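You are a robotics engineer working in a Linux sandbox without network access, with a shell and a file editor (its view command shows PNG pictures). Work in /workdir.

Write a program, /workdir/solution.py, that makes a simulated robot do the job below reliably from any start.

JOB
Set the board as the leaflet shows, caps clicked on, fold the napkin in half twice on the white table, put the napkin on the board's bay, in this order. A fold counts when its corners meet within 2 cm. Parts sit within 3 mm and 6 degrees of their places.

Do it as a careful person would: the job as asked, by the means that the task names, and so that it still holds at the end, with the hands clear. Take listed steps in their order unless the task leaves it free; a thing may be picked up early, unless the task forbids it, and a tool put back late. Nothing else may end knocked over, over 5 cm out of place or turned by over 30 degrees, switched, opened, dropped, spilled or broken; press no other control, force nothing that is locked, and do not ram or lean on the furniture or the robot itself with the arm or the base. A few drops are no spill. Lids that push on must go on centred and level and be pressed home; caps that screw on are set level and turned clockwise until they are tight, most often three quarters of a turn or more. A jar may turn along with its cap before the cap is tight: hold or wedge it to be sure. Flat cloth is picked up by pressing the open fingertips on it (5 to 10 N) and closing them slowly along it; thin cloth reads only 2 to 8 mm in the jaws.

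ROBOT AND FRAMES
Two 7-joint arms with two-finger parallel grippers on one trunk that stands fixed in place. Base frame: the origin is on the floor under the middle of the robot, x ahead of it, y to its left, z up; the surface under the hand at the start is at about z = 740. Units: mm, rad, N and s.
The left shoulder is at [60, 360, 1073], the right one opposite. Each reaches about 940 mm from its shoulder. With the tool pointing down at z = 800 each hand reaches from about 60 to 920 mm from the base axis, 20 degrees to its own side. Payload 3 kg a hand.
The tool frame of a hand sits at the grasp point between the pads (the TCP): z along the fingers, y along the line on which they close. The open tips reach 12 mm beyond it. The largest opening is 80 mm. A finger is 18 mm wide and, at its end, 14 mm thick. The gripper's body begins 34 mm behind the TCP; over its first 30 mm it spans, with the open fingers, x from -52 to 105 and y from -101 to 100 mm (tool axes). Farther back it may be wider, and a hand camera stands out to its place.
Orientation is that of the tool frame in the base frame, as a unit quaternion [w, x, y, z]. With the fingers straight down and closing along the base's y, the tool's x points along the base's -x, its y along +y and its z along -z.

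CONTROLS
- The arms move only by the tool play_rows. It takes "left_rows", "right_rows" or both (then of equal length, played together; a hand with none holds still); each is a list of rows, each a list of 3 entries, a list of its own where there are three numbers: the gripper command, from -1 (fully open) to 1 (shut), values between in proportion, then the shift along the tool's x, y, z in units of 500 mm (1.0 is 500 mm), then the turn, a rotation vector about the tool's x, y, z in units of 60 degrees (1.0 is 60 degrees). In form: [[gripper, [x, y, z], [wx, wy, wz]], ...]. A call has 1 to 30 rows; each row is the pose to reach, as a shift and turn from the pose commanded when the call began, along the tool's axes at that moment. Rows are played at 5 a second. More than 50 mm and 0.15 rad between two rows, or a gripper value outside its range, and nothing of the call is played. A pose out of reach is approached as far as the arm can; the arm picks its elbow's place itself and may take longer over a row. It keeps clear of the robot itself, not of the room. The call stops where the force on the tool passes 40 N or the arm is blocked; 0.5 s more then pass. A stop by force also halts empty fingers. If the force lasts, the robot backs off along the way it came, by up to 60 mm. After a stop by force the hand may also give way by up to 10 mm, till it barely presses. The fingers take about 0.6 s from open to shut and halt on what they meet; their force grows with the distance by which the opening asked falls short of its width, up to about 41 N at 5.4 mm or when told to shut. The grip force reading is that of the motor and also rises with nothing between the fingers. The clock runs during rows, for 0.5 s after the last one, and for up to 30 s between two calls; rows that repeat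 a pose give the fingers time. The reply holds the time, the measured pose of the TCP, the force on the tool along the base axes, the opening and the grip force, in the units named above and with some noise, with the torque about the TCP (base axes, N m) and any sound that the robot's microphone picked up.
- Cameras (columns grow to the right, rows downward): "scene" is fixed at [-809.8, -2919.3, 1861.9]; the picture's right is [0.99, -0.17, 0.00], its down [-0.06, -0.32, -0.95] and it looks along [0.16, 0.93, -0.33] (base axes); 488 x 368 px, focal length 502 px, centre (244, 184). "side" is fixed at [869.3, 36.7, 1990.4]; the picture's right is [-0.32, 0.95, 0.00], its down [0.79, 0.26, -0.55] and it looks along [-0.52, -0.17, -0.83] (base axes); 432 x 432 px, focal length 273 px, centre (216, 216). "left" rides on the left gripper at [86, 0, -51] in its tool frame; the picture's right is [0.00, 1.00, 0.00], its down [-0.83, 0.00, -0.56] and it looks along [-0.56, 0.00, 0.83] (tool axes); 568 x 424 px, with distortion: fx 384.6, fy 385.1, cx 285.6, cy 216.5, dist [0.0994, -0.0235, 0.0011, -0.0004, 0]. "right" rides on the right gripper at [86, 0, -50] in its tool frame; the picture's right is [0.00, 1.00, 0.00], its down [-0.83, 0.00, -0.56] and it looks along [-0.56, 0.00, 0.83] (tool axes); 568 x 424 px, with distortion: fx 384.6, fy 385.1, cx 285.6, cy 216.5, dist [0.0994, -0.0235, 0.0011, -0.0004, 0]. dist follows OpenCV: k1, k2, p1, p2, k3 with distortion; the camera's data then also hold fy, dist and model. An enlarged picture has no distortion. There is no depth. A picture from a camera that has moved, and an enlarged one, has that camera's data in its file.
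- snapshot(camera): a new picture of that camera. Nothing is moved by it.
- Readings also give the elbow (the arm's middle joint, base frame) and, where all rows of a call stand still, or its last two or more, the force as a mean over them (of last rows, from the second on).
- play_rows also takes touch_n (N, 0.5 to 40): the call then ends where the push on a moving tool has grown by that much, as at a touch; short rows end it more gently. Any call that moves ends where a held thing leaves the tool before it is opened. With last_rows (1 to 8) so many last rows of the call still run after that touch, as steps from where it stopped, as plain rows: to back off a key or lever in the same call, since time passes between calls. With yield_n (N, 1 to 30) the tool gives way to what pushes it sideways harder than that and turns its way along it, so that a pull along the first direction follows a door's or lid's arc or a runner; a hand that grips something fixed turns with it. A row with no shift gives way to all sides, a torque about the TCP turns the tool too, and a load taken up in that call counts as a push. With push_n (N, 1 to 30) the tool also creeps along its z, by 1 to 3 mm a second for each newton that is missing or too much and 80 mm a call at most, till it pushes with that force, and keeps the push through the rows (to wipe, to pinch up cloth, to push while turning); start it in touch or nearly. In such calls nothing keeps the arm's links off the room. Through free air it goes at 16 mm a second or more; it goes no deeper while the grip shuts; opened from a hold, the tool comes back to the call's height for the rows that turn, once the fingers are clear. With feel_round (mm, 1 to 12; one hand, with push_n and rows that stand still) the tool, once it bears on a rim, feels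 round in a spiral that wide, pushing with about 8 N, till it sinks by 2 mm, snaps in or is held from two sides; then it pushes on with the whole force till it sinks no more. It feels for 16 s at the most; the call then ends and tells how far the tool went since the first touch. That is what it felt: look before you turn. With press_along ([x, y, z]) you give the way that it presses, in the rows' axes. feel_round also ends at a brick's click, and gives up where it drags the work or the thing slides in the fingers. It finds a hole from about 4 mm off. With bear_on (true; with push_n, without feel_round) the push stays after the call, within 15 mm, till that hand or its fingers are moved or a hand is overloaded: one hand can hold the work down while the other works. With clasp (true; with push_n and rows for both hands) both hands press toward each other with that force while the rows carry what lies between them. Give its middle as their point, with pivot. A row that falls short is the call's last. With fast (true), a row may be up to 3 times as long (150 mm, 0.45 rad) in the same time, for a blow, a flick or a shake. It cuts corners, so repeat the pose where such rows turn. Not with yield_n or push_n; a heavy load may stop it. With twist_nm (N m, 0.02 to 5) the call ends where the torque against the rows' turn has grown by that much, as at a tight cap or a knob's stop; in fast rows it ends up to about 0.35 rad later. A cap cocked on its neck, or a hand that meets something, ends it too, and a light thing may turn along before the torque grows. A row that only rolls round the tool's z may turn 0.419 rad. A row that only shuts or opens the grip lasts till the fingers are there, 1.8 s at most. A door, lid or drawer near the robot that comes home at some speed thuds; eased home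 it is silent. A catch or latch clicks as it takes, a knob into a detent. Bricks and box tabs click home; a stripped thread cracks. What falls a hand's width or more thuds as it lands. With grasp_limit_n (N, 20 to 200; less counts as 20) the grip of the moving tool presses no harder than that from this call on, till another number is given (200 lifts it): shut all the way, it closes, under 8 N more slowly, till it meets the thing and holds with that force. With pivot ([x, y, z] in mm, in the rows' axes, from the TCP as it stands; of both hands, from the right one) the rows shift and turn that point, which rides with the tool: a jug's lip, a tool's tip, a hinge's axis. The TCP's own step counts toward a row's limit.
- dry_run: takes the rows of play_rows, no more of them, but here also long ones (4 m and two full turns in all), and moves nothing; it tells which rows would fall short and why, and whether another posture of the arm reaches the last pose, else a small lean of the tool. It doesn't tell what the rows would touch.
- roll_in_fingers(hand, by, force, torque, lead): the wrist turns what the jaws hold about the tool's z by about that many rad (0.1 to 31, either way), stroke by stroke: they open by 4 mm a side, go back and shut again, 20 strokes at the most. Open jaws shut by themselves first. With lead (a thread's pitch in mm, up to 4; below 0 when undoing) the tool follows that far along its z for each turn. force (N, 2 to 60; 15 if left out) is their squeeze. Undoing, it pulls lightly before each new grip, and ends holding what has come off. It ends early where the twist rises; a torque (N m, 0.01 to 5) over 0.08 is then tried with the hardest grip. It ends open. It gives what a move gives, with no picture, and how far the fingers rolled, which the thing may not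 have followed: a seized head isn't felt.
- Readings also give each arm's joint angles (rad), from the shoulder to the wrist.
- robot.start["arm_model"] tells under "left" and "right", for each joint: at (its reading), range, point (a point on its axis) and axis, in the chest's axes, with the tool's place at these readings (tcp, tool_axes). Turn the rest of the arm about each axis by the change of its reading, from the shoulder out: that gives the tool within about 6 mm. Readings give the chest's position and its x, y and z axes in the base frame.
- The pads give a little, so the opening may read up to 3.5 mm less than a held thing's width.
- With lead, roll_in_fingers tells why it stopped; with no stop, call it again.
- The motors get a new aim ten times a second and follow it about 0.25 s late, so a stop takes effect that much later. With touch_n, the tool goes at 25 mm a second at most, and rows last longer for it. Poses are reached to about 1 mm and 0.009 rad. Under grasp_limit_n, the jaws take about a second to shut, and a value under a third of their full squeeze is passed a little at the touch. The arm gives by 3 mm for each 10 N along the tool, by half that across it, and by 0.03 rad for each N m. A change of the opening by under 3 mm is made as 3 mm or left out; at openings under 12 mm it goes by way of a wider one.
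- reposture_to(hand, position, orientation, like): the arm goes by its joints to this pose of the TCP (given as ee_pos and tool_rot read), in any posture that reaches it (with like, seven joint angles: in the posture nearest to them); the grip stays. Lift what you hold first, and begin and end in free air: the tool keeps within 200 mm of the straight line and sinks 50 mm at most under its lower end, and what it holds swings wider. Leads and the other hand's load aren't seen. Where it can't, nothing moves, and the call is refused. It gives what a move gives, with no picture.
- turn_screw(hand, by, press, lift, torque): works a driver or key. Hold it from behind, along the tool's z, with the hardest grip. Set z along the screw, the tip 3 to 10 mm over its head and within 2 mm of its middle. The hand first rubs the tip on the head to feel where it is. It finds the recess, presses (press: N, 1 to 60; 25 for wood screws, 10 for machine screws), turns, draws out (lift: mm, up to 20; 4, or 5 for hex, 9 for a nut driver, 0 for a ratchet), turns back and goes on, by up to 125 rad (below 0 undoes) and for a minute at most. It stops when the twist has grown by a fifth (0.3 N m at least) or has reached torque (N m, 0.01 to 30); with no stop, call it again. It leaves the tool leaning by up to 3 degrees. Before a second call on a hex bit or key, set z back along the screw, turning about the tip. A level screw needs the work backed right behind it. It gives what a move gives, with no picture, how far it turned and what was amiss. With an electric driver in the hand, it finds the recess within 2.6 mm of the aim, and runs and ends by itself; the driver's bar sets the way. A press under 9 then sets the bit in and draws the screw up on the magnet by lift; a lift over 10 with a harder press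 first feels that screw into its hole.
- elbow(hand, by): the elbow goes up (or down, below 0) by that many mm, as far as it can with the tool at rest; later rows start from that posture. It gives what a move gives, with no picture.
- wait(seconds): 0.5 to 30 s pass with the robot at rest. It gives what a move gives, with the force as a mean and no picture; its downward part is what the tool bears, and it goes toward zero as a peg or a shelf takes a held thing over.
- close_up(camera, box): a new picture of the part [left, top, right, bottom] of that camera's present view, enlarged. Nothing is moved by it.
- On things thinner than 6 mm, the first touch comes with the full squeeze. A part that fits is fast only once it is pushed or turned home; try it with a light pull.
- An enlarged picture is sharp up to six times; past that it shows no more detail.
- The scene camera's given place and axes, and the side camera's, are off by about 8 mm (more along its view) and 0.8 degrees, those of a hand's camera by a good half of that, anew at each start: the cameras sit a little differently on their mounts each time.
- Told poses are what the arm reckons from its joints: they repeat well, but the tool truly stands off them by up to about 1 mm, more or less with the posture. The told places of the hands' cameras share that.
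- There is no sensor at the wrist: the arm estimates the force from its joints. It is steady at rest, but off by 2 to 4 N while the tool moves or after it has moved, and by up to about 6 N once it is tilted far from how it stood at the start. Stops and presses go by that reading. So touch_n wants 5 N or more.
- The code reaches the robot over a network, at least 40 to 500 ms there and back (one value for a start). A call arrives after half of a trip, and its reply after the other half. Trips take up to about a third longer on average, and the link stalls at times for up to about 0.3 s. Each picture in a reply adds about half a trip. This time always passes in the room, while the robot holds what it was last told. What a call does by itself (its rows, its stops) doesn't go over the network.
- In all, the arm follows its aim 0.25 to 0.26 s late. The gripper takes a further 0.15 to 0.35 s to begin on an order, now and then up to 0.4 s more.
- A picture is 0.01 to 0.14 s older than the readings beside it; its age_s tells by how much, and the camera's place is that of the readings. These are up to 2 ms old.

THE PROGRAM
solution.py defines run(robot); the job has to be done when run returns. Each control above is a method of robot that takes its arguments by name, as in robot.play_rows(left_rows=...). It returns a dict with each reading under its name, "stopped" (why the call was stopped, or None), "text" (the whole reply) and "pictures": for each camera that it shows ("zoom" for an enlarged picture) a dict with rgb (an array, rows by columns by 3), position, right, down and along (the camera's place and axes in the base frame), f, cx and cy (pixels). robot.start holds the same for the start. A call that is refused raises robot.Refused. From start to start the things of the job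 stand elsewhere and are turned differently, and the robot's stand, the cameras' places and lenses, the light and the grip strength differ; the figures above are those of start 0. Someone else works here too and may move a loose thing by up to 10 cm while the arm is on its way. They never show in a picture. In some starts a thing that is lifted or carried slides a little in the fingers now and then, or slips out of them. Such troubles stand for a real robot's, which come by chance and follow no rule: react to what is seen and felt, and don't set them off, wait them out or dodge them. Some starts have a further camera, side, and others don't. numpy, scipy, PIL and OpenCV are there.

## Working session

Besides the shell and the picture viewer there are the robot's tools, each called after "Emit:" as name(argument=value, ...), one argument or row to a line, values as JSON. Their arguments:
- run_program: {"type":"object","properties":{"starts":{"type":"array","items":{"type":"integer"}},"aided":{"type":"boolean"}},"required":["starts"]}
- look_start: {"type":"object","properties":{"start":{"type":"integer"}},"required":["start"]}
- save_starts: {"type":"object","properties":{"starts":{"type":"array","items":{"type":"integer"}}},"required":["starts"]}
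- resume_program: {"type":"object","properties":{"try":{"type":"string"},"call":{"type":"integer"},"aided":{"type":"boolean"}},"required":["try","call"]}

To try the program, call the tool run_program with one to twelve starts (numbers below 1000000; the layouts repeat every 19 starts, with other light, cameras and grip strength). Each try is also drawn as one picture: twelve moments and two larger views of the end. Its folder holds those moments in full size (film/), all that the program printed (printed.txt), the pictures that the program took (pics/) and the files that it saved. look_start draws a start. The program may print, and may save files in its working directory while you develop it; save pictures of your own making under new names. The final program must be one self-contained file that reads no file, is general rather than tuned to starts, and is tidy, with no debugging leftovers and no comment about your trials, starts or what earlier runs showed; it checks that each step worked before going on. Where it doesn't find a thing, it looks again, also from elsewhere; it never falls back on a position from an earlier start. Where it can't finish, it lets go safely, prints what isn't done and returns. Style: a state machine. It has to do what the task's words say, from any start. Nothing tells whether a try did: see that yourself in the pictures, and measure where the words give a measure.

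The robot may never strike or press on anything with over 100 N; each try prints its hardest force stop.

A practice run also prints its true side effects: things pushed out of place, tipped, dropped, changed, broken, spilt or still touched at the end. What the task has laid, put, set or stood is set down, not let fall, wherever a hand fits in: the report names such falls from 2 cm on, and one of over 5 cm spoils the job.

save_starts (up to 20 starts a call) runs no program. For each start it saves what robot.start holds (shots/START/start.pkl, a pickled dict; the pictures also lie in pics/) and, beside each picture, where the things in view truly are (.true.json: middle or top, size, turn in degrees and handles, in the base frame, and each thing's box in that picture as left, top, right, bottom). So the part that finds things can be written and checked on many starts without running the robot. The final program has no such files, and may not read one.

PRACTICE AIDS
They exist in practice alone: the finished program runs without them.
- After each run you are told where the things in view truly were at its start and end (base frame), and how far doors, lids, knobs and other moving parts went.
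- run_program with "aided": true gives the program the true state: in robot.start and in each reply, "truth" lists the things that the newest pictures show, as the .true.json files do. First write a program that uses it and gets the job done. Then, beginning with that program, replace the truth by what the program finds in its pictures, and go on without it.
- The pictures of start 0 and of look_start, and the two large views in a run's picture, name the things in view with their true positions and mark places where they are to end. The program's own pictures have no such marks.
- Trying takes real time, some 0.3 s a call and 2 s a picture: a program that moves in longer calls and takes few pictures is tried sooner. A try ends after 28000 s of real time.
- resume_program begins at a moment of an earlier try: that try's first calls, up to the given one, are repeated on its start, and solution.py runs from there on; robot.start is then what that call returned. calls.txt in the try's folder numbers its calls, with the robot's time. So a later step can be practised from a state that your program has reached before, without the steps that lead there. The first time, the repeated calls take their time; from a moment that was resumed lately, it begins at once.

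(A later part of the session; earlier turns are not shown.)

View /workdir/v/a.png

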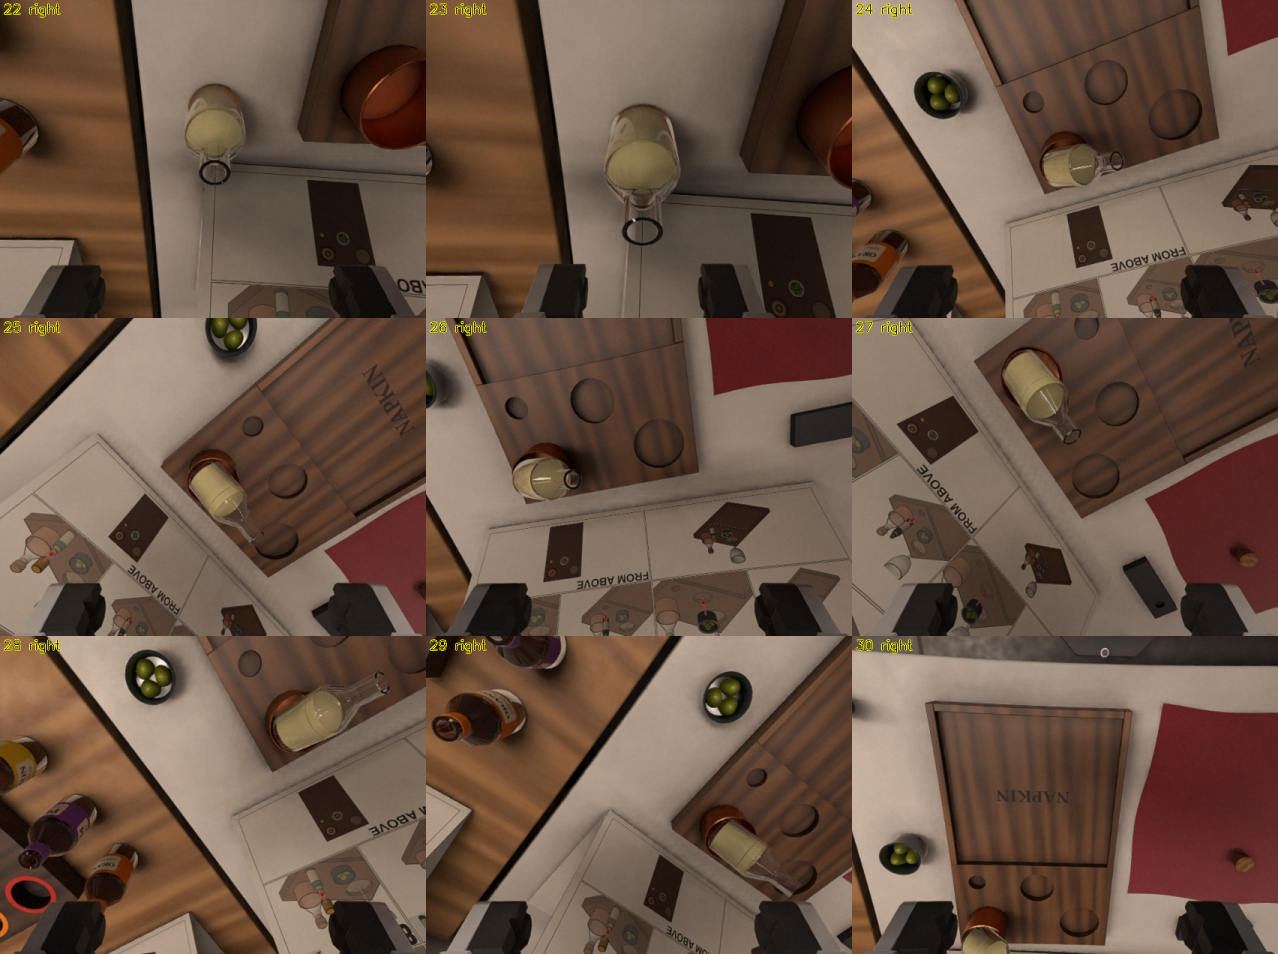

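```bash
cd /workdir; cat src/40_parts.py src/50_room.py src/90_job.py
```

```text
# ---------------------------------------------------------------- the parts

# Colours after white balance: ranges of hue, saturation and value.
COLOURS = {
    "copper": [((3, 22), (0.54, 1), (0.04, 2))],
    "olive": [((62, 78), (0.42, 1), (0.08, 0.9))],
    "liquid": [((47, 66), (0.12, 0.36), (0.5, 1.3))],
    "green": [((80, 165), (0.2, 1), (0.08, 0.9))],
    "gold": [((34, 50), (0.5, 1), (0.12, 2)), ((36, 85), (0.15, 1), (1.1, 2.5))],
    "wood": [((17, 32), (0.3, 0.68), (0.15, 1.05))],
    "black": [((-60, 300), (0, 0.22), (0, 0.55))],
    "steel": [((170, 250), (0.1, 1), (0, 0.45))],
    "red": [((-25, 2), (0.25, 1), (0.06, 1.2))],
}


@dataclass
class Part:
    """A solid of revolution, measured from the middle of its foot."""
    name: str
    profile: list       # (radius, height) up its outside
    rings: list         # (radius, height) of the circles that show as edges
    patches: list       # (colour, height, radius) of discs that show that colour from above
    grip_height: float
    host: str = ""      # the part that takes it, if not a recess of the board
    seat_z: float = RECESS_FLOOR        # height of its foot when it is home
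    depth: float = 8.5                  # how far it sinks into its seat
    click_force: float = 0.0
    clear: bool = False
    least_match: float = 0.28           # below this, what a close picture shows is not the part
    skin: tuple = ()                    # more colours that it shows when it lies
    slants: tuple = (0.0,)              # by how much its axis rises when it lies

    @property
    def height(self):
        return self.profile[-1][1]

    @property
    def radius(self):
        return max(r for r, _ in self.profile)

    @property
    def grip_width(self):
        return 2 * self.radius_at(self.grip_height)

    @property
    def steady(self):
        """The lean from which it surely comes back to stand."""
        return 0.55 * np.degrees(np.arctan2(self.profile[0][0], 0.55 * self.height))

    def radius_at(self, height):
        radii, heights = np.transpose(self.profile)
        return np.interp(height, heights, radii, left=0, right=0)

    def resting(self, axis):
        """The place with that axis in which it touches the level 0, with its middle over the origin."""
        radii, heights = np.transpose(self.profile)
        rise = (radii * norm(axis[:2]) - (heights - self.height / 2) * axis[2]).max()
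        return Place(rise * UP - self.height / 2 * axis, axis)

    def resting_places(self, headings):
        lying = [turn("z", a) @ turn("y", -slant)[:, 0] for a in headings for slant in self.slants]
        return [self.resting(axis) for axis in [UP] + [-UP] * (self.height < 3 * self.radius) + lying]


@dataclass
class Place:
    """Where a part's foot is, and which way its top points."""
    foot: np.ndarray
    axis: np.ndarray

    def point(self, height):
        return self.foot + height * self.axis

    @property
    def upright(self):
        return self.axis[2] > 0.99


# In the leaflet's order.
PARTS = {part.name: part for part in [
    Part("cup", [(26, 0), (28, 42)], [(25.3, 0.5), (27.9, 42), (26.4, 42)], [("copper", 42, 24)], 26,
         slants=(2.7,)),
    Part("carafe", [(20.3, 0), (20.3, 47), (8.5, 67), (8.5, 88)], [(20.4, 2), (18.5, 45.5), (8.4, 88), (6.5, 88)],
         [("liquid", 44.5, 16)], 78, host="cup", seat_z=RECESS_FLOOR + 4, depth=38, clear=True),
    Part("stopper", [(5, 0), (6, 2), (6, 12), (11, 12.1), (11, 22), (9, 24)],
         [(5.3, 0.4), (11, 12.1), (11, 22), (9, 24)], [("wood", 23, 9)], 20,
         host="carafe", seat_z=RECESS_FLOOR + 81, depth=12, click_force=26, least_match=0.2,
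         slants=(0.0, 26.3)),
    Part("glass", [(27, 0), (27, 2), (3.5, 8), (3.5, 55), (19, 65), (29, 87), (29, 112)],
         [(28.7, 112.2), (27.5, 112.2), (26.8, 1)], [], 93, clear=True),
    Part("dish", [(21.6, 0), (21.6, 6), (24, 27)], [(23.9, 27), (20.6, 0.6)], [("olive", 20, 13)], 24,
         skin=("steel",), slants=(7.0,)),
    Part("atomiser", [(10.3, 0), (10.3, 58), (7.5, 58.1), (7.5, 67), (5, 67.1), (5, 77)],
         [(10.3, 0), (10.3, 14.4), (10.3, 46.4), (10.3, 57.4), (7.5, 58.1), (7.5, 65.9), (5, 75.9)],
         [("gold", 70, 4), ("green", 54, 10)], 49),
    Part("cap", [(10.4, 0), (10.4, 23), (9.4, 24)], [(8.2, 0), (10.4, 0.8), (10.4, 23.5), (9.4, 24.5)],
         [("gold", 22, 9)], 19, host="atomiser", seat_z=RECESS_FLOOR + 58, depth=19, click_force=15),
]}


def colour_mask(view, white, colour):
    hsv = cv2.cvtColor(np.float32(cv2.GaussianBlur(view.rgb, (0, 0), 0.8) / white), cv2.COLOR_RGB2HSV)
    hsv[..., 0] = (hsv[..., 0] + 60) % 360 - 60
    masks = [cv2.inRange(hsv, *map(tuple, np.float64(ranges).T)) for ranges in COLOURS[colour]]
    return np.float32(np.any(masks, 0))


def table_colour(views, board):
    """The colour in which a camera shows the white table round the board."""
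    colours = []
    for view in views:
        points, tangents, outline = board_edges(board, view.eye)
        pixels = view.project(to_base(board, (points + 14 * np.cross(tangents, UP))[outline]))
        colours.append(sample(view.rgb, pixels)[view.shows(pixels)])
    colours = np.concatenate(colours)
    return np.median(colours[colours[:, 1] >= np.median(colours[:, 1])], 0)


def contour(part, foot, axis, eye):
    """Points and tangents of the part's edges and outline as seen from eye, relative to its foot."""
    rise = (eye - foot) @ axis
    flat = eye - foot - rise * axis
    front = unit(flat + vec(1e-6, 2e-6, 0))
    side = np.cross(axis, front)
    points, tangents = [], []
    for radius, height in part.rings:
        angles = np.linspace(0, 2 * np.pi, int(20 + 1.5 * radius), endpoint=False)[:, None]
        outward = np.cos(angles) * front + np.sin(angles) * side
        points.append(radius * outward + height * axis)
        tangents.append(np.cross(axis, outward))
    for (r0, h0), (r1, h1) in zip(part.profile, part.profile[1:]):
        cosine = (r0 + (r1 - r0) / (h1 - h0) * (rise - h0)) / max(norm(flat), 1e-6)
        count = int((h1 - h0) * norm(flat) / norm(eye - foot) / (3 if part.clear else 2))
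        if abs(cosine) < 0.9 and count:
            for sign in (-1, 1):
                outward = cosine * front + sign * np.sqrt(1 - cosine ** 2) * side
                start, end = r0 * outward + h0 * axis, r1 * outward + h1 * axis
                points.append(start + (np.arange(count)[:, None] + 0.5) / count * (end - start))
                tangents.append(np.tile(unit(end - start), (count, 1)))
    points, tangents = np.concatenate(points), np.concatenate(tangents)
    if part.clear:
        return points, tangents
    rays = points[:, None] + unit(eye - foot - points)[:, None] * np.geomspace(1, 80, 24)[:, None]
    heights = rays @ axis
    hidden = (norm(rays - heights[..., None] * axis) < part.radius_at(heights) - 0.3).any(1)
    return points[~hidden], tangents[~hidden]


def match(view, part, foot, axis, shifts, blur):
    """How well the part's contour matches the picture for each shift of it; blur is in mm."""
    points, tangents = (a[::1 + len(a) // 400] for a in contour(part, foot, axis, view.eye))
    pixels_per_mm = view.scale(foot + axis * part.height / 2)
    strength, seen = view.edge_strength(foot + shifts[:, None] + points, tangents, blur * pixels_per_mm)
    return strength.sum(1) / np.maximum(seen.sum(1), 0.6 * len(points))


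def coverage(view, part, place, shifts=np.zeros((1, 3)), slack=0.0):
    """A stricter match, to tell a part from other things: it is high only if every piece of the contour shows.

    With slack, the place may be wrong by that much.
    """
    points, tangents = contour(part, place.foot, place.axis, view.eye)
    pixels, pixels_per_mm = view.project(place.foot + points), view.scale(place.point(part.height / 2))
    size = 0.2 * np.hypot(part.height, 2 * part.radius) * pixels_per_mm
    pieces = np.unique(np.round((pixels - pixels.mean(0)) / size), axis=0, return_inverse=True)[1].ravel()
    used = np.argsort(pieces, kind="stable")[::1 + len(points) // (60 if slack else 400)]
    members = np.float32(pieces[used, None] == np.unique(pieces[used]))
    curves = place.foot + shifts[:, None] + points[used], tangents[used]
    if slack:
        strength = view.edge_nearby(*curves, round(0.7 * slack * pixels_per_mm))
    else:
        strength, _ = view.edge_strength(*curves, 0.3 * pixels_per_mm, relative=True)
    weights = np.minimum(np.bincount(pieces), 6)[np.unique(pieces[used])]
    return np.exp(np.log(strength @ members / members.sum(0) + 0.02) @ weights / weights.sum()) - 0.02


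def fit_place(view, part, foot, axis=UP, reach=6.0, finest=0.1):
    """Slide the part's contour over the table to where it matches best. Returns the foot and the match."""
    while True:
        step = reach / 6
        shifts = grid(span(reach, step), span(reach, step), [0])
        scores = match(view, part, foot, axis, shifts, max(0.6 * step, 0.2))
        foot = foot + shifts[scores.argmax()]
        if step <= finest:
            return foot, float(scores.max())
        reach = 1.8 * step


def fit_pose(views, part, foot, axis, shifts, turns, pivot, doubt=0.02):
    """Move the part's contour to where it matches the pictures best.

    It may be shifted by about each of the vectors in shifts, and turned round pivot by about each of the
    rotation vectors in turns (degrees); doubt is the loss in match that going so far costs.
    Returns the foot, the axis and the match.
    """
    moves = np.array([[*shift, 0, 0, 0] for shift in shifts] + [[0, 0, 0, *np.radians(t)] for t in turns])
    noise = np.random.default_rng(0).standard_normal((14, 300, len(moves)))
    noise[:, 0] = 0
    mean, spread = np.zeros(len(moves)), np.eye(len(moves))

    def moved(amounts, points):
        change = np.atleast_2d(amounts @ moves)
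        turned = Rotation.from_rotvec(change[:, 3:]).as_matrix()
        return pivot + change[:, None, :3] + (points - pivot) @ turned.transpose(0, 2, 1), turned

    for draws in noise:
        trials = mean + draws @ spread.T
        (there,), (turned,) = moved(mean, foot[None])
        scores = 0.0
        for view in views:
            points, tangents = contour(part, there[0], turned @ axis, view.eye)
            placed, turnings = moved(trials, foot + points @ turned)
            pixels = view.project(placed)
            blur = min(6.0, 0.3 * np.median(norm(pixels - pixels[0])))
            strength, seen = view.edge_strength(placed, tangents @ turned @ turnings.transpose(0, 2, 1), blur)
            scores = scores + strength.sum(1) / max(seen[0].sum(), 0.3 * len(points)) / len(views)
        best = trials[np.argsort(doubt * (trials ** 2).sum(1) - scores)[:30]]
        spread = np.linalg.cholesky(0.7 * np.cov(best.T) + 0.3 * spread @ spread.T)
        mean = best.mean(0)
    (there,), (turned,) = moved(mean, foot[None])
    return there[0], turned @ axis, float(scores[0])


def disc(radius, step):
    offsets = grid(span(np.ceil(radius / step) * step, step), span(np.ceil(radius / step) * step, step))
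    inside = np.float32(norm(offsets) <= radius)
    side = int(np.sqrt(len(inside)))
    return inside.reshape(side, side) / inside.sum()


def likeness(view, white, part, xs, ys, z):
    """For each place on a grid: how much a part standing there at height z agrees with the picture's colours."""
    step = xs[1] - xs[0]
    if not part.patches:
        radius, height = np.mean(part.rings[:2], 0)
        shade = np.log(view.rgb[..., 1] + 10)
        width = 2 * int(max(2, 1.5 * view.focal[0] / (view.eye[2] - z - height))) + 1
        lines = cv2.morphologyEx(shade, cv2.MORPH_BLACKHAT, np.ones((width, width)))
        lines, valid = view.flat(cv2.dilate(np.tanh(5 * lines), np.ones((3, 3))), xs, ys, z + height)
        angles = np.linspace(0, 2 * np.pi, 200)
        half = int(radius / step) + 2
        ring = np.zeros((2 * half + 1, 2 * half + 1), np.float32)
        ring[tuple(np.int32(np.round(half + radius / step * vec(np.cos(angles), np.sin(angles)))))] = 1
        lines = lines * valid
        return cv2.filter2D(lines, -1, ring / ring.sum()) - cv2.filter2D(lines, -1, disc(radius + 10, step))
    score = 1.0
    for (colour, height, radius), least in zip(part.patches, (0, 0.1)):
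        mask, valid = view.flat(colour_mask(view, white, colour), xs, ys, z + height)
        mask = mask * valid
        share = cv2.filter2D(mask, -1, disc(radius, step))
        around = cv2.filter2D(mask, -1, disc(2 * part.radius + 20, step))
        score = score * np.maximum(share - around, least)
    return score ** (1 / len(part.patches))


def sightings(view, white, part, xs, ys, z=TABLE):
    """Likely places of a standing part in one picture, as (score, foot)."""
    scores = cv2.GaussianBlur(np.float32(likeness(view, white, part, xs, ys, z)), (0, 0), 0.7)
    found = []
    while len(found) < 5 and scores.max() > 0.12:
        i, j = np.unravel_index(scores.argmax(), scores.shape)
        foot, fit = fit_place(view, part, vec(xs[i], ys[j], z), reach=9.0, finest=0.5)
        found.append((float(scores[i, j]) * fit, foot))
        cv2.circle(scores, (int(j), int(i)), 8, 0, -1)
    return found


def tint(views, white, part, spots):
    """How much of its own colours the pictures show of a part that stands or lies on these spots (0 to 1)."""
    if not part.patches:
        return np.ones(len(spots))
    discs = [(min(part.radius, part.height / 2), max(part.radius, part.height / 2))]
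    discs += [(height, part.radius) for _, height, _ in part.patches]
    shares = []
    for view in views:
        colours = [colour for colour, _, _ in part.patches] + list(part.skin)
        mask = np.max([colour_mask(view, white, colour) for colour in colours], 0)
        if "wood" in colours:
            yellow = np.maximum(view.rgb @ np.float32(vec(0, 1, -1) / white), 0)
            mask = mask * (cv2.blur(yellow, (5, 5)) > 1.4 * cv2.blur(yellow, (121, 121)))
        sizes = [2 + 2 * int(0.7 * radius * view.scale(spots.mean(0))) for _, radius in discs]
        shares.append([sample(cv2.blur(mask, (size, size)), view.project(spots + height * UP))
                       for size, (height, _) in zip(sizes, discs)])
    return np.minimum(5 * np.min(shares, 0).max(0), 1)


def settled(part, place, board):
    """The place as it must be if the part rests freely on the table or the board; None if it does not."""
    middle = place.point(part.height / 2)
    rest = max(part.resting_places([heading(place.axis)]), key=lambda rest: rest.axis @ place.axis)
    rest = Place(rest.foot + vec(*middle[:2], ground(board, middle)), rest.axis)
    alike = rest.axis @ place.axis > (0.99 if part.height > 25 else 0.97)
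    return rest if alike and norm(rest.point(part.height / 2) - middle) < 4 else None


def right_way_round(view, cap, place):
    """Evidence that the cap points as believed: its shut end looks plain, its mouth does not."""
    mouth_shows = (view.eye - place.foot) @ place.axis < 0
    end = place.point(0 if mouth_shows else cap.height)
    offsets = np.concatenate([circle(place.axis, radius) for radius in (2, 4, 6, 8, 8.7)])
    shade = sample(np.log(view.rgb[..., :2].sum(2) + 20), view.project(end + offsets))
    low, high = np.percentile(shade - offsets @ np.linalg.lstsq(offsets, shade, rcond=1e-6)[0], (10, 85))
    return min(high - low - 0.38, 0.3) * (1 if mouth_shows else -1)


def scan(views, white, part, board, near, reach):
    """Likely places of a part that may stand or lie anywhere near a point, as (match, place), best first."""
    step = max(2.5, part.radius / 5)
    spots = vec(*near[:2], 0) + grid(span(reach, step), span(reach, step), [0])
    spots[:, 2] = ground(board, spots)
    tints = tint(views, white, part, spots) * (in_board_axes(board, spots) > TABLE_CORNER - part.radius / 2).all(1)
    tints[norm(spots - on_board(board, *RECESSES["atomiser"][:2])) < 12] = 0    # that hole looks like a small part
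    spots, tints = spots[tints > 0.3], tints[tints > 0.3]
    rough = []
    for tile in np.unique(spots[:, :2] // 70, axis=0):
        inside = (spots[:, :2] // 70 == tile).all(1)
        middle = spots[inside].mean(0)
        for rest in part.resting_places(range(0, 360, 10 if part.height > 80 else 15)):
            place, shifts = Place(middle + rest.foot, rest.axis), spots[inside] - middle
            scores = tints[inside] * np.mean([coverage(v, part, place, shifts, step) for v in views], 0)
            rough.append((scores.max(), Place(spots[inside][scores.argmax()] + rest.foot, rest.axis)))
    rough.sort(key=lambda guess: -guess[0])
    tried, found = [], []
    for _, place in rough:
        middle = place.point(part.height / 2)
        if len(tried) < 14 and not any(norm(middle - m) < part.radius and place.axis @ a > 0.8 for m, a in tried):
            tried.append((middle, place.axis))
            turns = np.linalg.svd(place.axis[None])[2][1:] * 8
            foot, axis, _ = fit_pose(views, part, place.foot, place.axis, np.eye(3) * 3, turns, middle, 0.004)
            score = np.mean([coverage(view, part, Place(foot, axis)) for view in views])
            rest = settled(part, Place(foot, axis), board)
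            found.append((score, rest) if rest else (0.8 * score, Place(foot, axis)))
    return sorted(found, key=lambda guess: -guess[0])


# ---------------------------------------------------------------- keeping clear

LEAFLET_WIDTH = 420.0
MARGIN = 27.0       # kept on the way; it also covers a part that slides down in the fingers


@dataclass
class Obstacle:
    """An upright oblong with rounded corners; with no size of its own it is a cylinder, with a slope a tent."""
    middle: np.ndarray
    top: float
    half: tuple = (0.0, 0.0)
    angle: float = 0.0
    radius: float = 0.0
    caution: float = 1.0    # the share of the usual margin that is kept from it
    slope: float = 0.0

    def gaps(self, points):
        """How far the points lie beside it, and how far above it."""
        local = abs((points[..., :2] - self.middle[:2]) @ turn("z", self.angle)[:2, :2])
        out = local - self.half
        beside = norm(np.maximum(out, 0)) + np.minimum(out.max(-1), 0) - self.radius
        return beside, points[..., 2] - self.top + self.slope * local[..., 0]

    def distance(self, points):
        beside, above = self.gaps(points)
        return np.maximum(beside, above / np.hypot(1, self.slope)) / self.caution

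    def lift(self, points):
        """How far each point must rise to pass it safely."""
        beside, above = self.gaps(points)
        rise = np.minimum(MARGIN * np.hypot(1, self.slope) - above, self.top + MARGIN - points[..., 2])
        return np.where(beside < MARGIN * self.caution, rise, -np.inf)


def board_obstacles(board):
    blocks = [(0, 0, BAY_FLOOR, BOARD_HALF), (99, 0, BOARD_TOP, (68.5, 105)), (-164, 0, BOARD_TOP, (4, 105)),
              (0, 101, BOARD_TOP, (167, 4)), (0, -101, BOARD_TOP, (167, 4))]
    return [Obstacle(on_board(board, x, y), top, half, board[2], caution=0.5) for x, y, top, half in blocks]


def part_obstacles(part, place):
    """Cylinders that hold a part; if it stands, one for each stretch of it that is wider than all above."""
    if not place.upright:
        points = [place.point(height) for height in np.linspace(0, part.height, 5)]
        return [Obstacle(point, point[2] + part.radius, radius=part.radius) for point in points]
    found, widest = [], 0.0
    for (r0, _), (r1, top) in reversed(list(zip(part.profile, part.profile[1:]))):
        if max(r0, r1) > widest:
            widest = max(r0, r1)
            found.append(Obstacle(place.foot, place.foot[2] + top, radius=widest))
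    return found


def hand_points(opening):
    """Points on the gripper's fingers, body, camera and wrist, in the tool's axes."""
    points = [grid([-9, 0, 9], vec(-1, 1) * (opening / 2 + out), [z])
              for z, thick in ((12, 14), (-5, 14), (-22, 26)) for out in (2, thick)]
    points += [grid([-half, 0, half], span(101, 101 / 8), [z]) for z, half in ((-34, 20), (-60, 26), (-95, 31))]
    points += [grid([-52, -38], [-17, 0, 17], [-42, -78]), grid([74, 91, 108], [-13, 0, 13], [-43, -78]),
               grid([40, 57], [0], [-75]), grid([0], [-95, 95], [-120, -155])]
    points += [55 * level(angle)[None] + vec(0, 0, z) for angle in range(0, 360, 30) for z in (-105, -170, -240)]
    return np.concatenate(points)


def clearance(points, obstacles):
    """The least distance from the obstacles of each set of points (the last axis but one)."""
    return np.min([obstacle.distance(points).min(-1) for obstacle in obstacles], 0)


def carried(points, poses):
    """Points in the tool's axes, at each of the poses."""
    return np.array([pose[:3] + points @ axes_of(pose).T for pose in poses])


def route(hand, start, goal, points, obstacles, slope):
    """Poses that take the hand over the obstacles as low as is safe, climbing no steeper than slope."""
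    routes = []
    for back in (0, 60, 130):
        corners = [shifted(pose, (-back, 0, 0)) for pose in (start, goal)] if back else []
        poses = np.array([start] + in_steps({hand: start}, {hand: corners + [goal]}, 19)[0][hand])
        placed = carried(points, poses)
        least = poses[:, 2] + np.max([obstacle.lift(placed).max(-1) for obstacle in obstacles], 0)
        least[[0, -1]] = np.maximum(least[[0, -1]], (start[2], goal[2]))
        way = np.r_[0, np.cumsum(norm(np.diff(poses[:, :2], axis=0)))]
        poses[:, 2] = (least - slope * abs(way[:, None] - way)).max(1)
        routes.append((poses[:, 2].max() + 0.6 * back + 20 * max(strain(hand, pose, 0) for pose in poses), poses))
    poses = min(routes, key=lambda way: way[0])[1]
    bends = [i for i in range(1, len(poses) - 1) if norm(poses[i - 1] - 2 * poses[i] + poses[i + 1]) > 0.5]
    return [poses[0], *poses[bends], poses[-1], goal]


def coloured_obstacles(views, whites, colour, xs, ys, top, least_area):
    """Low things of one colour lying on the table, each as an oblong."""
    votes, seen = 0.0, 0.0
    for view, white in zip(views, whites):
        mask, valid = view.flat(colour_mask(view, white, colour), xs, ys, (TABLE + top) / 2)
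        votes, seen = votes + mask * valid, seen + valid
    step = xs[1] - xs[0]
    mask = cv2.morphologyEx(np.uint8(votes > 0.6 * seen), cv2.MORPH_OPEN, np.ones((int(16 / step),) * 2))
    obstacles = []
    for outline in cv2.findContours(mask, cv2.RETR_EXTERNAL, cv2.CHAIN_APPROX_NONE)[0]:
        if cv2.contourArea(outline) * step ** 2 > least_area:
            middle, size, angle = cv2.minAreaRect(np.float32(np.c_[xs[outline[:, 0, 1]], ys[outline[:, 0, 0]]]))
            obstacles.append(Obstacle(vec(*middle), top, tuple(vec(*size) / 2), angle))
    return obstacles


def leaflet_foot(views, board):
    """The middle and heading of the long dark line on which the leaflet stands behind the board, or None."""
    step = 2.0
    xs, ys = board[0] + np.arange(100, 560, step), board[1] + span(460, step)
    votes, seen = 0.0, 0.0
    for view in views:
        shade = np.log(cv2.GaussianBlur(view.rgb.mean(2), (0, 0), 0.7) + 10)
        lines = cv2.morphologyEx(shade, cv2.MORPH_BLACKHAT, np.ones((7, 7)))
        lines, valid = view.flat(cv2.dilate(np.tanh(5 * lines), np.ones((3, 3))), xs, ys, TABLE + 1)
        votes, seen = votes + lines * valid, seen + valid
    lines = np.float32(votes / np.maximum(seen, 1))
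    angles, aheads, asides = span(16, 0.5), np.arange(BOARD_HALF[0] + 10, 440, step), span(440, step)
    local = grid(aheads, asides).reshape(len(aheads), len(asides), 2)
    cells = ((board[:2] + local @ turn("z", angle)[:2, :2].T - vec(xs[0], ys[0])) / step for angle in angles)
    scores = np.array([cv2.blur(sample(lines, cell[..., ::-1]), (int(LEAFLET_WIDTH / step) + 1, 1)) for cell in cells])
    scores[:, 6:] -= scores[:, :-6].copy()
    scores[:, :6] = scores[:, :, abs(asides - 50) > 120] = 0
    by_distance = scores.max((0, 2))
    if by_distance.max() < 0.15:
        return None
    nearest = int(np.argmax(by_distance > 0.75 * by_distance.max()))
    k, i, j = np.unravel_index(scores[:, nearest:nearest + 4].argmax(), scores[:, nearest:nearest + 4].shape)
    return vec(*on_board(vec(*board[:2], angles[k]), *local[nearest + i, j])[:2], angles[k])


def leaflet_obstacle(foot, spare):
    """A leaflet is a tent that leans back from its foot."""
    middle = vec(*foot[:2], 0) + 96 * level(foot[2])
    return Obstacle(middle, TABLE + 275, (100, LEAFLET_WIDTH / 2 + spare), foot[2], slope=2.75)


# ---------------------------------------------------------------- the job

class Job(Setting, Folding):
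    """The state machine."""

    def __init__(self, robot):
        super().__init__(robot)
        self.slipped = False    # whether the last trouble was that a part left the fingers
        self.stuck = False      # whether the troubles have become too many to go on

    def run(self):
        state = self.find_board
        while state:
            try:
                state = state()
            except Exception as trouble:
                print(f"{state.__name__}: {trouble}")
                self.tries["trouble"] += 1
                self.tries[str(trouble)] += 1
                self.stuck |= self.tries["trouble"] > 20 or self.tries[str(trouble)] > 5
                self.slipped = isinstance(trouble, Dropped)
                state = self.recover if self.tries["trouble"] < 25 else self.report

    def recover(self):
        """After a trouble: get rid of what is held, rise, and take the job up again where it stands."""
        arms = self.arms
        if self.held is not None:
            hand = self.plan.hand
            if not self.slipped and arms.width(hand) > 4:
                return self.put_back
            self.lose(self.part, in_base_axes(self.held, arms.pose(hand)).foot)
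            self.held = None
        for hand in HANDS:
            pose = arms.pose(hand)
            if stretch(hand, pose) > STRETCH[1] + 3:
                arms.shift(hand, 30 * UP - 30 * level(arm_heading(hand, pose)))
            if pose[2] < TABLE + 170:
                arms.grip(hand, *[min(OPEN, max(arms.openings[hand], arms.width(hand) + 12))] * 2)
                arms.move(hand, within_reach(hand, shifted(arms.pose(hand), 60 * UP)), step=12)
        if self.stuck:
            return self.finish
        return self.look_at_napkin if self.napkin and "napkin" not in self.home else self.choose

    def finish(self):
        for hand in HANDS:
            self.arms.openings[hand] = OPEN
            self.park(hand)
        return self.report

    def report(self):
        undone = [name for name in [*PARTS, "napkin"] if name not in self.home]
        print(f"Not done: {', '.join(undone)}." if undone else "The board is set and the napkin lies in its bay.")


def run(robot):
    Job(robot).run()
```

```bash
cd /workdir; cat src/70_work.py; grep -n "def ground" -A12 src/30_board.py; cat sn.py | head -40; cat build.sh; cat debug.py | head -60
```

```text
# ---------------------------------------------------------------- the workplace

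class Workplace:
    """What is known of the table, and the states that find it out. A state returns the next state."""

    def __init__(self, robot):
        self.arms = Arms(robot)
        self.mounts = {hand: np.zeros(7) for hand in HANDS}
        self.whites = {}
        self.board = None
        self.surveyed = False
        self.overviews = []     # the hands and their views from which the things on the table are found
        self.fixed = []         # what stands about and is no part of the job
        self.places = {}        # where each part is known to be
        self.lost = {}          # where each missing part was last
        self.home = []          # the parts that are in their places
        self.napkin = None
        self.tries = Counter()

    def seat_of(self, part):
        """Where the part belongs."""
        if not part.host:
            return Place(on_board(self.board, *RECESSES[part.name][:2], part.seat_z), UP)
        foot = self.seat_of(PARTS[part.host]).foot
        if part.host in self.home:
            foot = foot + (self.places[part.host].foot - foot) * (1.0 if part.click_force else 0.5)
        return Place(vec(*foot[:2], part.seat_z), UP)

    def obstacles(self, without=None, seated=()):
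        """All that is in the way, or will be once some more parts are seated."""
        found = [Obstacle(vec(0, 0), TABLE, radius=5000, caution=0.5)] + self.fixed
        if self.board is not None:
            found += board_obstacles(self.board)
        if self.napkin:
            found.append(Obstacle(self.napkin.middle, TABLE + 35, self.napkin.size / 2, self.napkin.angle))
        for name, place in (self.places | {part.name: self.seat_of(part) for part in seated}).items():
            if name != without:
                found += part_obstacles(PARTS[name], place)
        return found + [Obstacle(point, BOARD_TOP + PARTS[name].height, radius=130)
                        for name, point in self.lost.items() if name != without and name not in self.places]

    def park(self, hand):
        arms, goal = self.arms, PARKED[hand]
        if norm(arms.pose(hand)[:2] - goal[:2]) > 30:
            way = route(hand, arms.pose(hand), goal, hand_points(OPEN), self.obstacles(), 0)
            way = [within_reach(hand, pose) for pose in way]
            if arms.twist(hand) < 1.4 or arms.can_follow(hand, way):
                arms.move(hand, *way)
            else:
                heights = [at_height(arms.pose(hand), z) for z in np.arange(goal[2], TABLE + 190, -25)]
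                arms.move(hand, next((pose for pose in heights if arms.can_follow(hand, [pose])), heights[-1]))
                arms.untwist(hand, goal)
        if arms.twist(hand) > 0.7:
            arms.untwist(hand, goal)

    def make_room(self, hand):
        """Get the other hand out of the way, and this arm out of a twisted posture."""
        self.park(other(hand))
        if self.arms.twist(hand) > 1.4:
            self.park(hand)

    def travel(self, hand, goal):
        """Take the empty hand up as far as need be, across, and down to the goal."""
        self.make_room(hand)
        self.arms.openings[hand] = OPEN
        way = route(hand, self.arms.pose(hand), goal, hand_points(OPEN), self.obstacles(), 0)
        self.arms.move(hand, *[within_reach(hand, pose) for pose in way + [goal]])

    def view(self, hand):
        return View(self.arms.picture(hand), self.mounts[hand])

    def look_from(self, hand, pose):
        self.travel(hand, pose)
        self.arms.settle(hand)
        return self.view(hand)

    def look(self, hand, point, height, yaw=0.0, tilt=-25):
        """A picture of a point of the table from that height, with the nearest tilt that the arm can reach."""
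        poses = [camera_pose(vec(*point[:2], TABLE), height, yaw, angle) for angle in range(-25, 26, 5)]
        return self.look_from(hand, min(poses, key=lambda pose: strain(hand, pose, 30) + abs(pose[4] - tilt) / 100))

    def find_board(self):
        arms = self.arms
        for hand in HANDS:
            arms.move(hand, at_height(arms.pose(hand), max(arms.pose(hand)[2], 1060)))
        arms.follow({hand: [at_height(PARKED[hand], 1080)] for hand in HANDS})
        self.overviews = []
        for points in ([(450, -150), (690, -100)], [(450, 200), (690, 200)], [(450, -450), (690, -450)]):
            for point in points:
                self.overviews.append((nearer_hand(point), self.look(nearer_hand(point), point, 440)))
            views = [view for _, view in self.overviews]
            rough, score = search_board(views)
            if score > 0.35 and fit_mount(views[-2:], rough)[2] > 0.5:
                self.board = rough
                return self.calibrate
        raise Failed("the board is not to be seen")

    def calibrate(self):
        """Find how each hand's camera sits, from pictures of the board taken from all round."""
        for hand, side in (("left", 1), ("right", -1)):
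            middle = on_board(self.board, -30, 40 * side, TABLE + 190)
            views = [self.look(hand, on_board(self.board, -60, 30 * side), 380)]
            for angle in (-130, -40, 50):
                views.append(self.look_from(hand, pose_of(middle, arm_heading(hand, middle) + side * angle)))
            views.append(self.look(hand, on_board(self.board, 70, 0), 290))
            board, mount, share = fit_mount(views, self.board)
            if share < 0.55:
                raise Failed(f"the {hand} camera does not agree with the board")
            self.board, self.mounts[hand] = board, mount
            self.whites[hand] = table_colour(views, board)
            self.overviews += [(hand, view) for view in views]
        for hand, view in self.overviews:
            view.remount(self.mounts[hand])
        return self.survey

    def search_area(self):
        return self.board[0] + np.arange(-230, 400, 1.5), self.board[1] + np.arange(-255, 640, 1.5)

    def survey(self):
        """Find the loose parts and what else stands on the table."""
        hands, views = [], []
        for name in self.home:
            self.places[name] = self.seat_of(PARTS[name])
        rounds = [[("right", -70, -120), ("right", 160, -120), ("right", 190, 60),
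                   ("left", 180, 220), ("left", 160, 440), ("left", -70, 320)],
                  [("left", 60, 330), ("left", 280, 330), ("left", -100, 500), ("left", 250, 560),
                   ("right", 40, -220), ("right", 280, -200), ("right", -160, -220)]]
        for stops, height in zip(rounds, (420, 370)):
            for hand, x, y in stops:
                hands.append(hand)
                views.append(self.look(hand, on_board(self.board, x, y), height))
                self.overviews.append((hand, views[-1]))
            if all([self.spot(part) for part in PARTS.values() if part.name not in self.home]):
                break
        whites = [self.whites[hand] for hand in hands]
        xs, ys = self.search_area()
        foot, spare = leaflet_foot(views, self.board), 6
        if foot is None:
            farthest = [p.foot[0] + 45 for p in self.places.values() if abs(p.foot[1] - self.board[1] - 25) < 200]
            foot, spare = vec(max([self.board[0] + 200, *farthest]), self.board[1] + 55, 0), 55
        bottles = Obstacle(on_board(self.board, 0, -800), TABLE + 108, (600, 490), self.board[2])
        neighbour = leaflet_obstacle(vec(*on_board(self.board, 295, -520)[:2], 0), 5)
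        self.fixed = [leaflet_obstacle(foot, spare), neighbour, bottles]
        self.fixed += coloured_obstacles(views, whites, "green", xs, ys, TABLE + 35, 3000)
        self.fixed += coloured_obstacles(views, whites, "black", xs[xs > self.board[0] - 190],
                                         ys[ys > self.board[1] + 110], TABLE + 12, 2000)
        self.surveyed = True
        return self.choose

    def spot(self, part):
        """Note where a loose part stands: where a picture shows its colours and most pictures its contour."""
        hints, found = [], []
        for hand, view in self.overviews:
            if view.eye[2] > TABLE + 330:
                hints += [(score, foot) for score, foot in sightings(view, self.whites[hand], part, *self.search_area())
                          if (abs(in_board_axes(self.board, foot)) > BOARD_HALF + 5).any()
                          and not self.taken(view, part, Place(foot, UP))]
        for score, foot in sorted(hints, key=lambda hint: -hint[0]):
            if len(found) < 8 and all(norm(foot - known) > 8 for _, known in found):
                ends = np.array([foot, foot + part.height * UP])
                fits = sorted((fit_place(view, part, foot, reach=3.6, finest=0.6)[1] for _, view in self.overviews
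                               if view.shows(view.project(ends)).all()), reverse=True)
                found.append((np.sqrt(score) * np.mean(fits[:max(2, int(0.6 * len(fits)))] or 0), foot))
        score, foot = max(found, key=lambda guess: guess[0], default=(0, None))
        if score > (0.1 if part.clear else 0.18):
            self.places[part.name] = Place(foot, UP)
        return part.name in self.places

    def taken(self, view, part, place):
        """Whether what shows at that place is the atomiser's gilt top rather than the cap."""
        if part.name != "cap" or "atomiser" not in self.places:
            return False
        top = self.places["atomiser"].point(68)
        return norm(view.project(place.point(part.height / 2)) - view.project(top)) < 16 * view.scale(top)

    def lose(self, part, near):
        self.places.pop(part.name, None)
        self.lost[part.name] = near


24:def ground(board, points):
25-    """The height of the table or the board under the points."""
26-    x, y = np.moveaxis(in_board_axes(board, points), -1, 0)
27-    sunk = (x > BAY[0]) & (x < BAY[1]) & (abs(y) < BAY[2])
28-    on_it = (abs(x) < BOARD_HALF[0]) & (abs(y) < BOARD_HALF[1])
29-    return np.where(sunk, BAY_FLOOR, np.where(on_it, BOARD_TOP, TABLE))
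30-
31-
32-def board_edges(board, eye):
33-    """Points and tangents of the board's edges in its own axes, and which are on its outline."""
34-    a, b = BOARD_HALF
35-    eye = turn("z", -board[2]) @ (eye - vec(board[0], board[1], 0))
36-    outer = [(a, -b), (a, b), (-a, b), (-a, -b)]
# helpers for looking at snapshots of the real program
import pickle, glob, numpy as np, cv2, sys
from core import *
np.set_printoptions(suppress=True, precision=1, linewidth=220)
def snap(run, n):
    d = glob.glob(f'runs/{run}*')[0] if '_start' not in run else f'runs/{run}'
    return pickle.load(open(f'{d}/snap{n:03d}.pkl', 'rb'))
def pic(o): return o['pictures'].get(o['cam']) or o['pictures']['zoom']
def view_of(o, mount=None): return View(pic(o), o['job']['mounts'][o['cam']] if mount is None else mount)
def dots(img, view, pts, col=(0,255,0), s=1):
    for p in view.project(pts):
        if abs(p).max() < 1e4: cv2.circle(img, (int((p[0]+.5)*s*16-8), int((p[1]+.5)*s*16-8)), 12, col, -1, cv2.LINE_AA, 4)
    return img
def canvas(view, s=1): return cv2.resize(np.uint8(view.rgb), None, fx=s, fy=s, interpolation=cv2.INTER_CUBIC)
def sheet(imgs, cols, out='v/a.png', s=1):
    h = max(i.shape[0] for i in imgs); w = max(i.shape[1] for i in imgs)
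    rows = -(-len(imgs)//cols); S = np.zeros((rows*h, cols*w, 3), np.uint8)
    for k, i in enumerate(imgs): S[k//cols*h:k//cols*h+i.shape[0], k%cols*w:k%cols*w+i.shape[1]] = i
    if s != 1: S = cv2.resize(S, None, fx=s, fy=s, interpolation=cv2.INTER_AREA)
    cv2.imwrite(out, S[..., ::-1])
def label(img, t): cv2.putText(img, str(t), (4, 18), 0, 0.6, (255, 255, 0), 2); cv2.putText(img, str(t), (4, 18), 0, 0.6, (0, 0, 0), 1); return img
if __name__ == '__main__':
    run, cols, s = sys.argv[1], int(sys.argv[2]), float(sys.argv[3])
    sheet([label(pic(snap(run, int(n)))['rgb'].copy(), n) for n in sys.argv[4:]], cols, s=s)
#!/bin/bash
# build.sh final | build.sh [hook files]
cd /workdir; cat src/*.py > core.py
if [ "$1" = final ]; then cp core.py solution.py; else
python - "$@" <<'P'
import sys,re
s=open('core.py').read(); names=''.join('return self.%s\n'%n for n in set(re.findall(r'return self\.(\w+)\n',s)))
open('solution.py','w').write(s+'\nSOURCE = %r\n'%names+open('debug.py').read()+''.join(open(f).read() for f in sys.argv[1:]))
P
fi; python -c "import solution"


# ---- development only
import builtins, pickle, time, traceback, os, re
np.set_printoptions(suppress=True, precision=1, linewidth=220)
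def log(*a):
    with open('log.txt', 'a') as f: builtins.print(*a, file=f)
def variant():
    m = re.search(r'start(\d+)', os.getcwd()); return int(m.group(1)) if m else -1
class Spy:
    def __init__(s, r): s.r = r; s.start = r.start; s.Refused = r.Refused; s.n = 0; s.t0 = time.time(); s.job = None; s.truth = {}; s.state = ''
    def __getattr__(s, name):
        def call(**k):
            o = getattr(s.r, name)(**k)
            T = {t['name']: t for t in o.get('truth', [])}; s.truth.update(T)
            if name in ('snapshot', 'close_up'):
                s.n += 1; j = s.job
                o['state'] = {a: b for a, b in j.arms.reading.items() if a not in ('pictures', 'truth', 'text')}; o['cam'] = k['camera']
                o['job'] = dict(state=s.state, mounts=j.mounts, whites=j.whites, board=j.board, places={k: (v.foot, v.axis) for k, v in j.places.items()}, held=j.held and (j.held.foot, j.held.axis), part=j.part and j.part.name, poses={h: j.arms.pose(h) for h in HANDS})
                pickle.dump(o, open('snap%03d.pkl' % s.n, 'wb')); t = T.get(FULL.get(j.part and j.part.name))
                log('  SHOT', s.n, k['camera'], s.state, *([t['centre'], 'tilt', t.get('tilt')] if t else []), *([np.int32(T['napkin']['own_corners']).tolist()] if 'napkin' in T and len(j.home) >= 7 else []))
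            elif name == 'dry_run':
                if 'every row' not in o['text']: log('  dry', o['text'][:200])
            else:
                hs = [h for h in HANDS if h + '_rows' in k or k.get('hand') == h]
                log('  t=%.1f' % o['time'], [len(k.get(h + '_rows', [])) for h in hs][:1], {a: b for a, b in k.items() if 'rows' not in a} or '', *[f"{h[0]} {o[h+'_ee_pos']} F={o[h+'_contact_force']} T={o[h+'_torque']} w={o[h+'_grip_width']} gf={o[h+'_gripper_force']}" for h in hs], *(['STOP ' + o['stopped']] if o['stopped'] else []))
                for l in o['text'].split('\n'):
                    if not l.startswith(('time', 'left_', 'right_', 'chest', 'right joints', 'left joints', 'stopped', 'stops so')): log('     >', l)
            return o
        return call
FULL = {'cup': 'copper cup', 'carafe': 'small carafe', 'stopper': 'carafe stopper', 'glass': 'small martini glass', 'dish': 'olive dish', 'atomiser': 'vermouth atomiser', 'cap': 'atomiser cap'}
STATES = re.findall(r'return self\.(\w+)\n', SOURCE) + ['find_board', 'recover', 'finish', 'check_board', 'look_at_napkin', 'choose']
def wrap(name):
    f = getattr(Job, name)
    def g(self):
        spy = self.arms.robot; spy.state = name
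        log('STATE', name, self.part.name if self.part else '', 't=%.0f real=%.0f' % (self.arms.reading['time'], time.time() - spy.t0))
        try: n = f(self)
        except Exception as e:
            log('FAIL', name, repr(e), [self.arms.width(h) for h in HANDS] if 'pinch' in name else '')
            if not isinstance(e, Failed): log(traceback.format_exc())
            raise
        if name.startswith('pinch'): log('NOTE', name, [self.arms.width(h) for h in HANDS] if 'middle' in name else self.arms.width('left'))
        if name == 'look_at_napkin' and self.napkin: k = self.napkin; log('NOTE', name, k.middle[:2], '%.1f' % k.angle, k.size, '%.2f' % (k.area / k.size.prod()))
        if name == 'calibrate': log('NOTE', self.board, {h: m.round() for h, m in self.mounts.items()})
        if name == 'survey': log('NOTE', {k: np.int32(v.foot[:2].round()).tolist() for k, v in self.places.items()}, [(o.middle[:2].round().tolist(), np.round(o.half).tolist(), round(o.angle)) for o in self.fixed[:1] + self.fixed[3:]])
        if name == 'choose' and n.__name__ == 'approach': log('NOTE', self.part.name, self.plan.hand, self.plan.pick[:5], self.plan.put[:5], self.plan.final, '%.0f' % self.plan.cost)
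        return n
    g.__name__ = name; setattr(Job, name, g)
for _n in set(STATES):
    if callable(getattr(Job, _n, None)): wrap(_n)
def watch(owner, name, tell):
    f = owner[name] if isinstance(owner, dict) else getattr(owner, name)
    def g(*a, **k):
        r = f(*a, **k); t = tell(r, *a)
        if t: log('NOTE', name, *t)
        return r
    owner.__setitem__(name, g) if isinstance(owner, dict) else setattr(owner, name, g)
watch(globals(), 'scan', lambda r, views, white, part, *a: [part.name] + [x for s, p in r[:3] for x in ('%.2f' % s, p.point(part.height / 2), p.axis)])
watch(Job, 'refresh', lambda r, self, part, view, reach: [part.name, r, self.places[part.name].foot, '%.2f' % match(view, part, self.places[part.name].foot, self.places[part.name].axis, np.zeros((1, 3)), 0.2)[0]])
```

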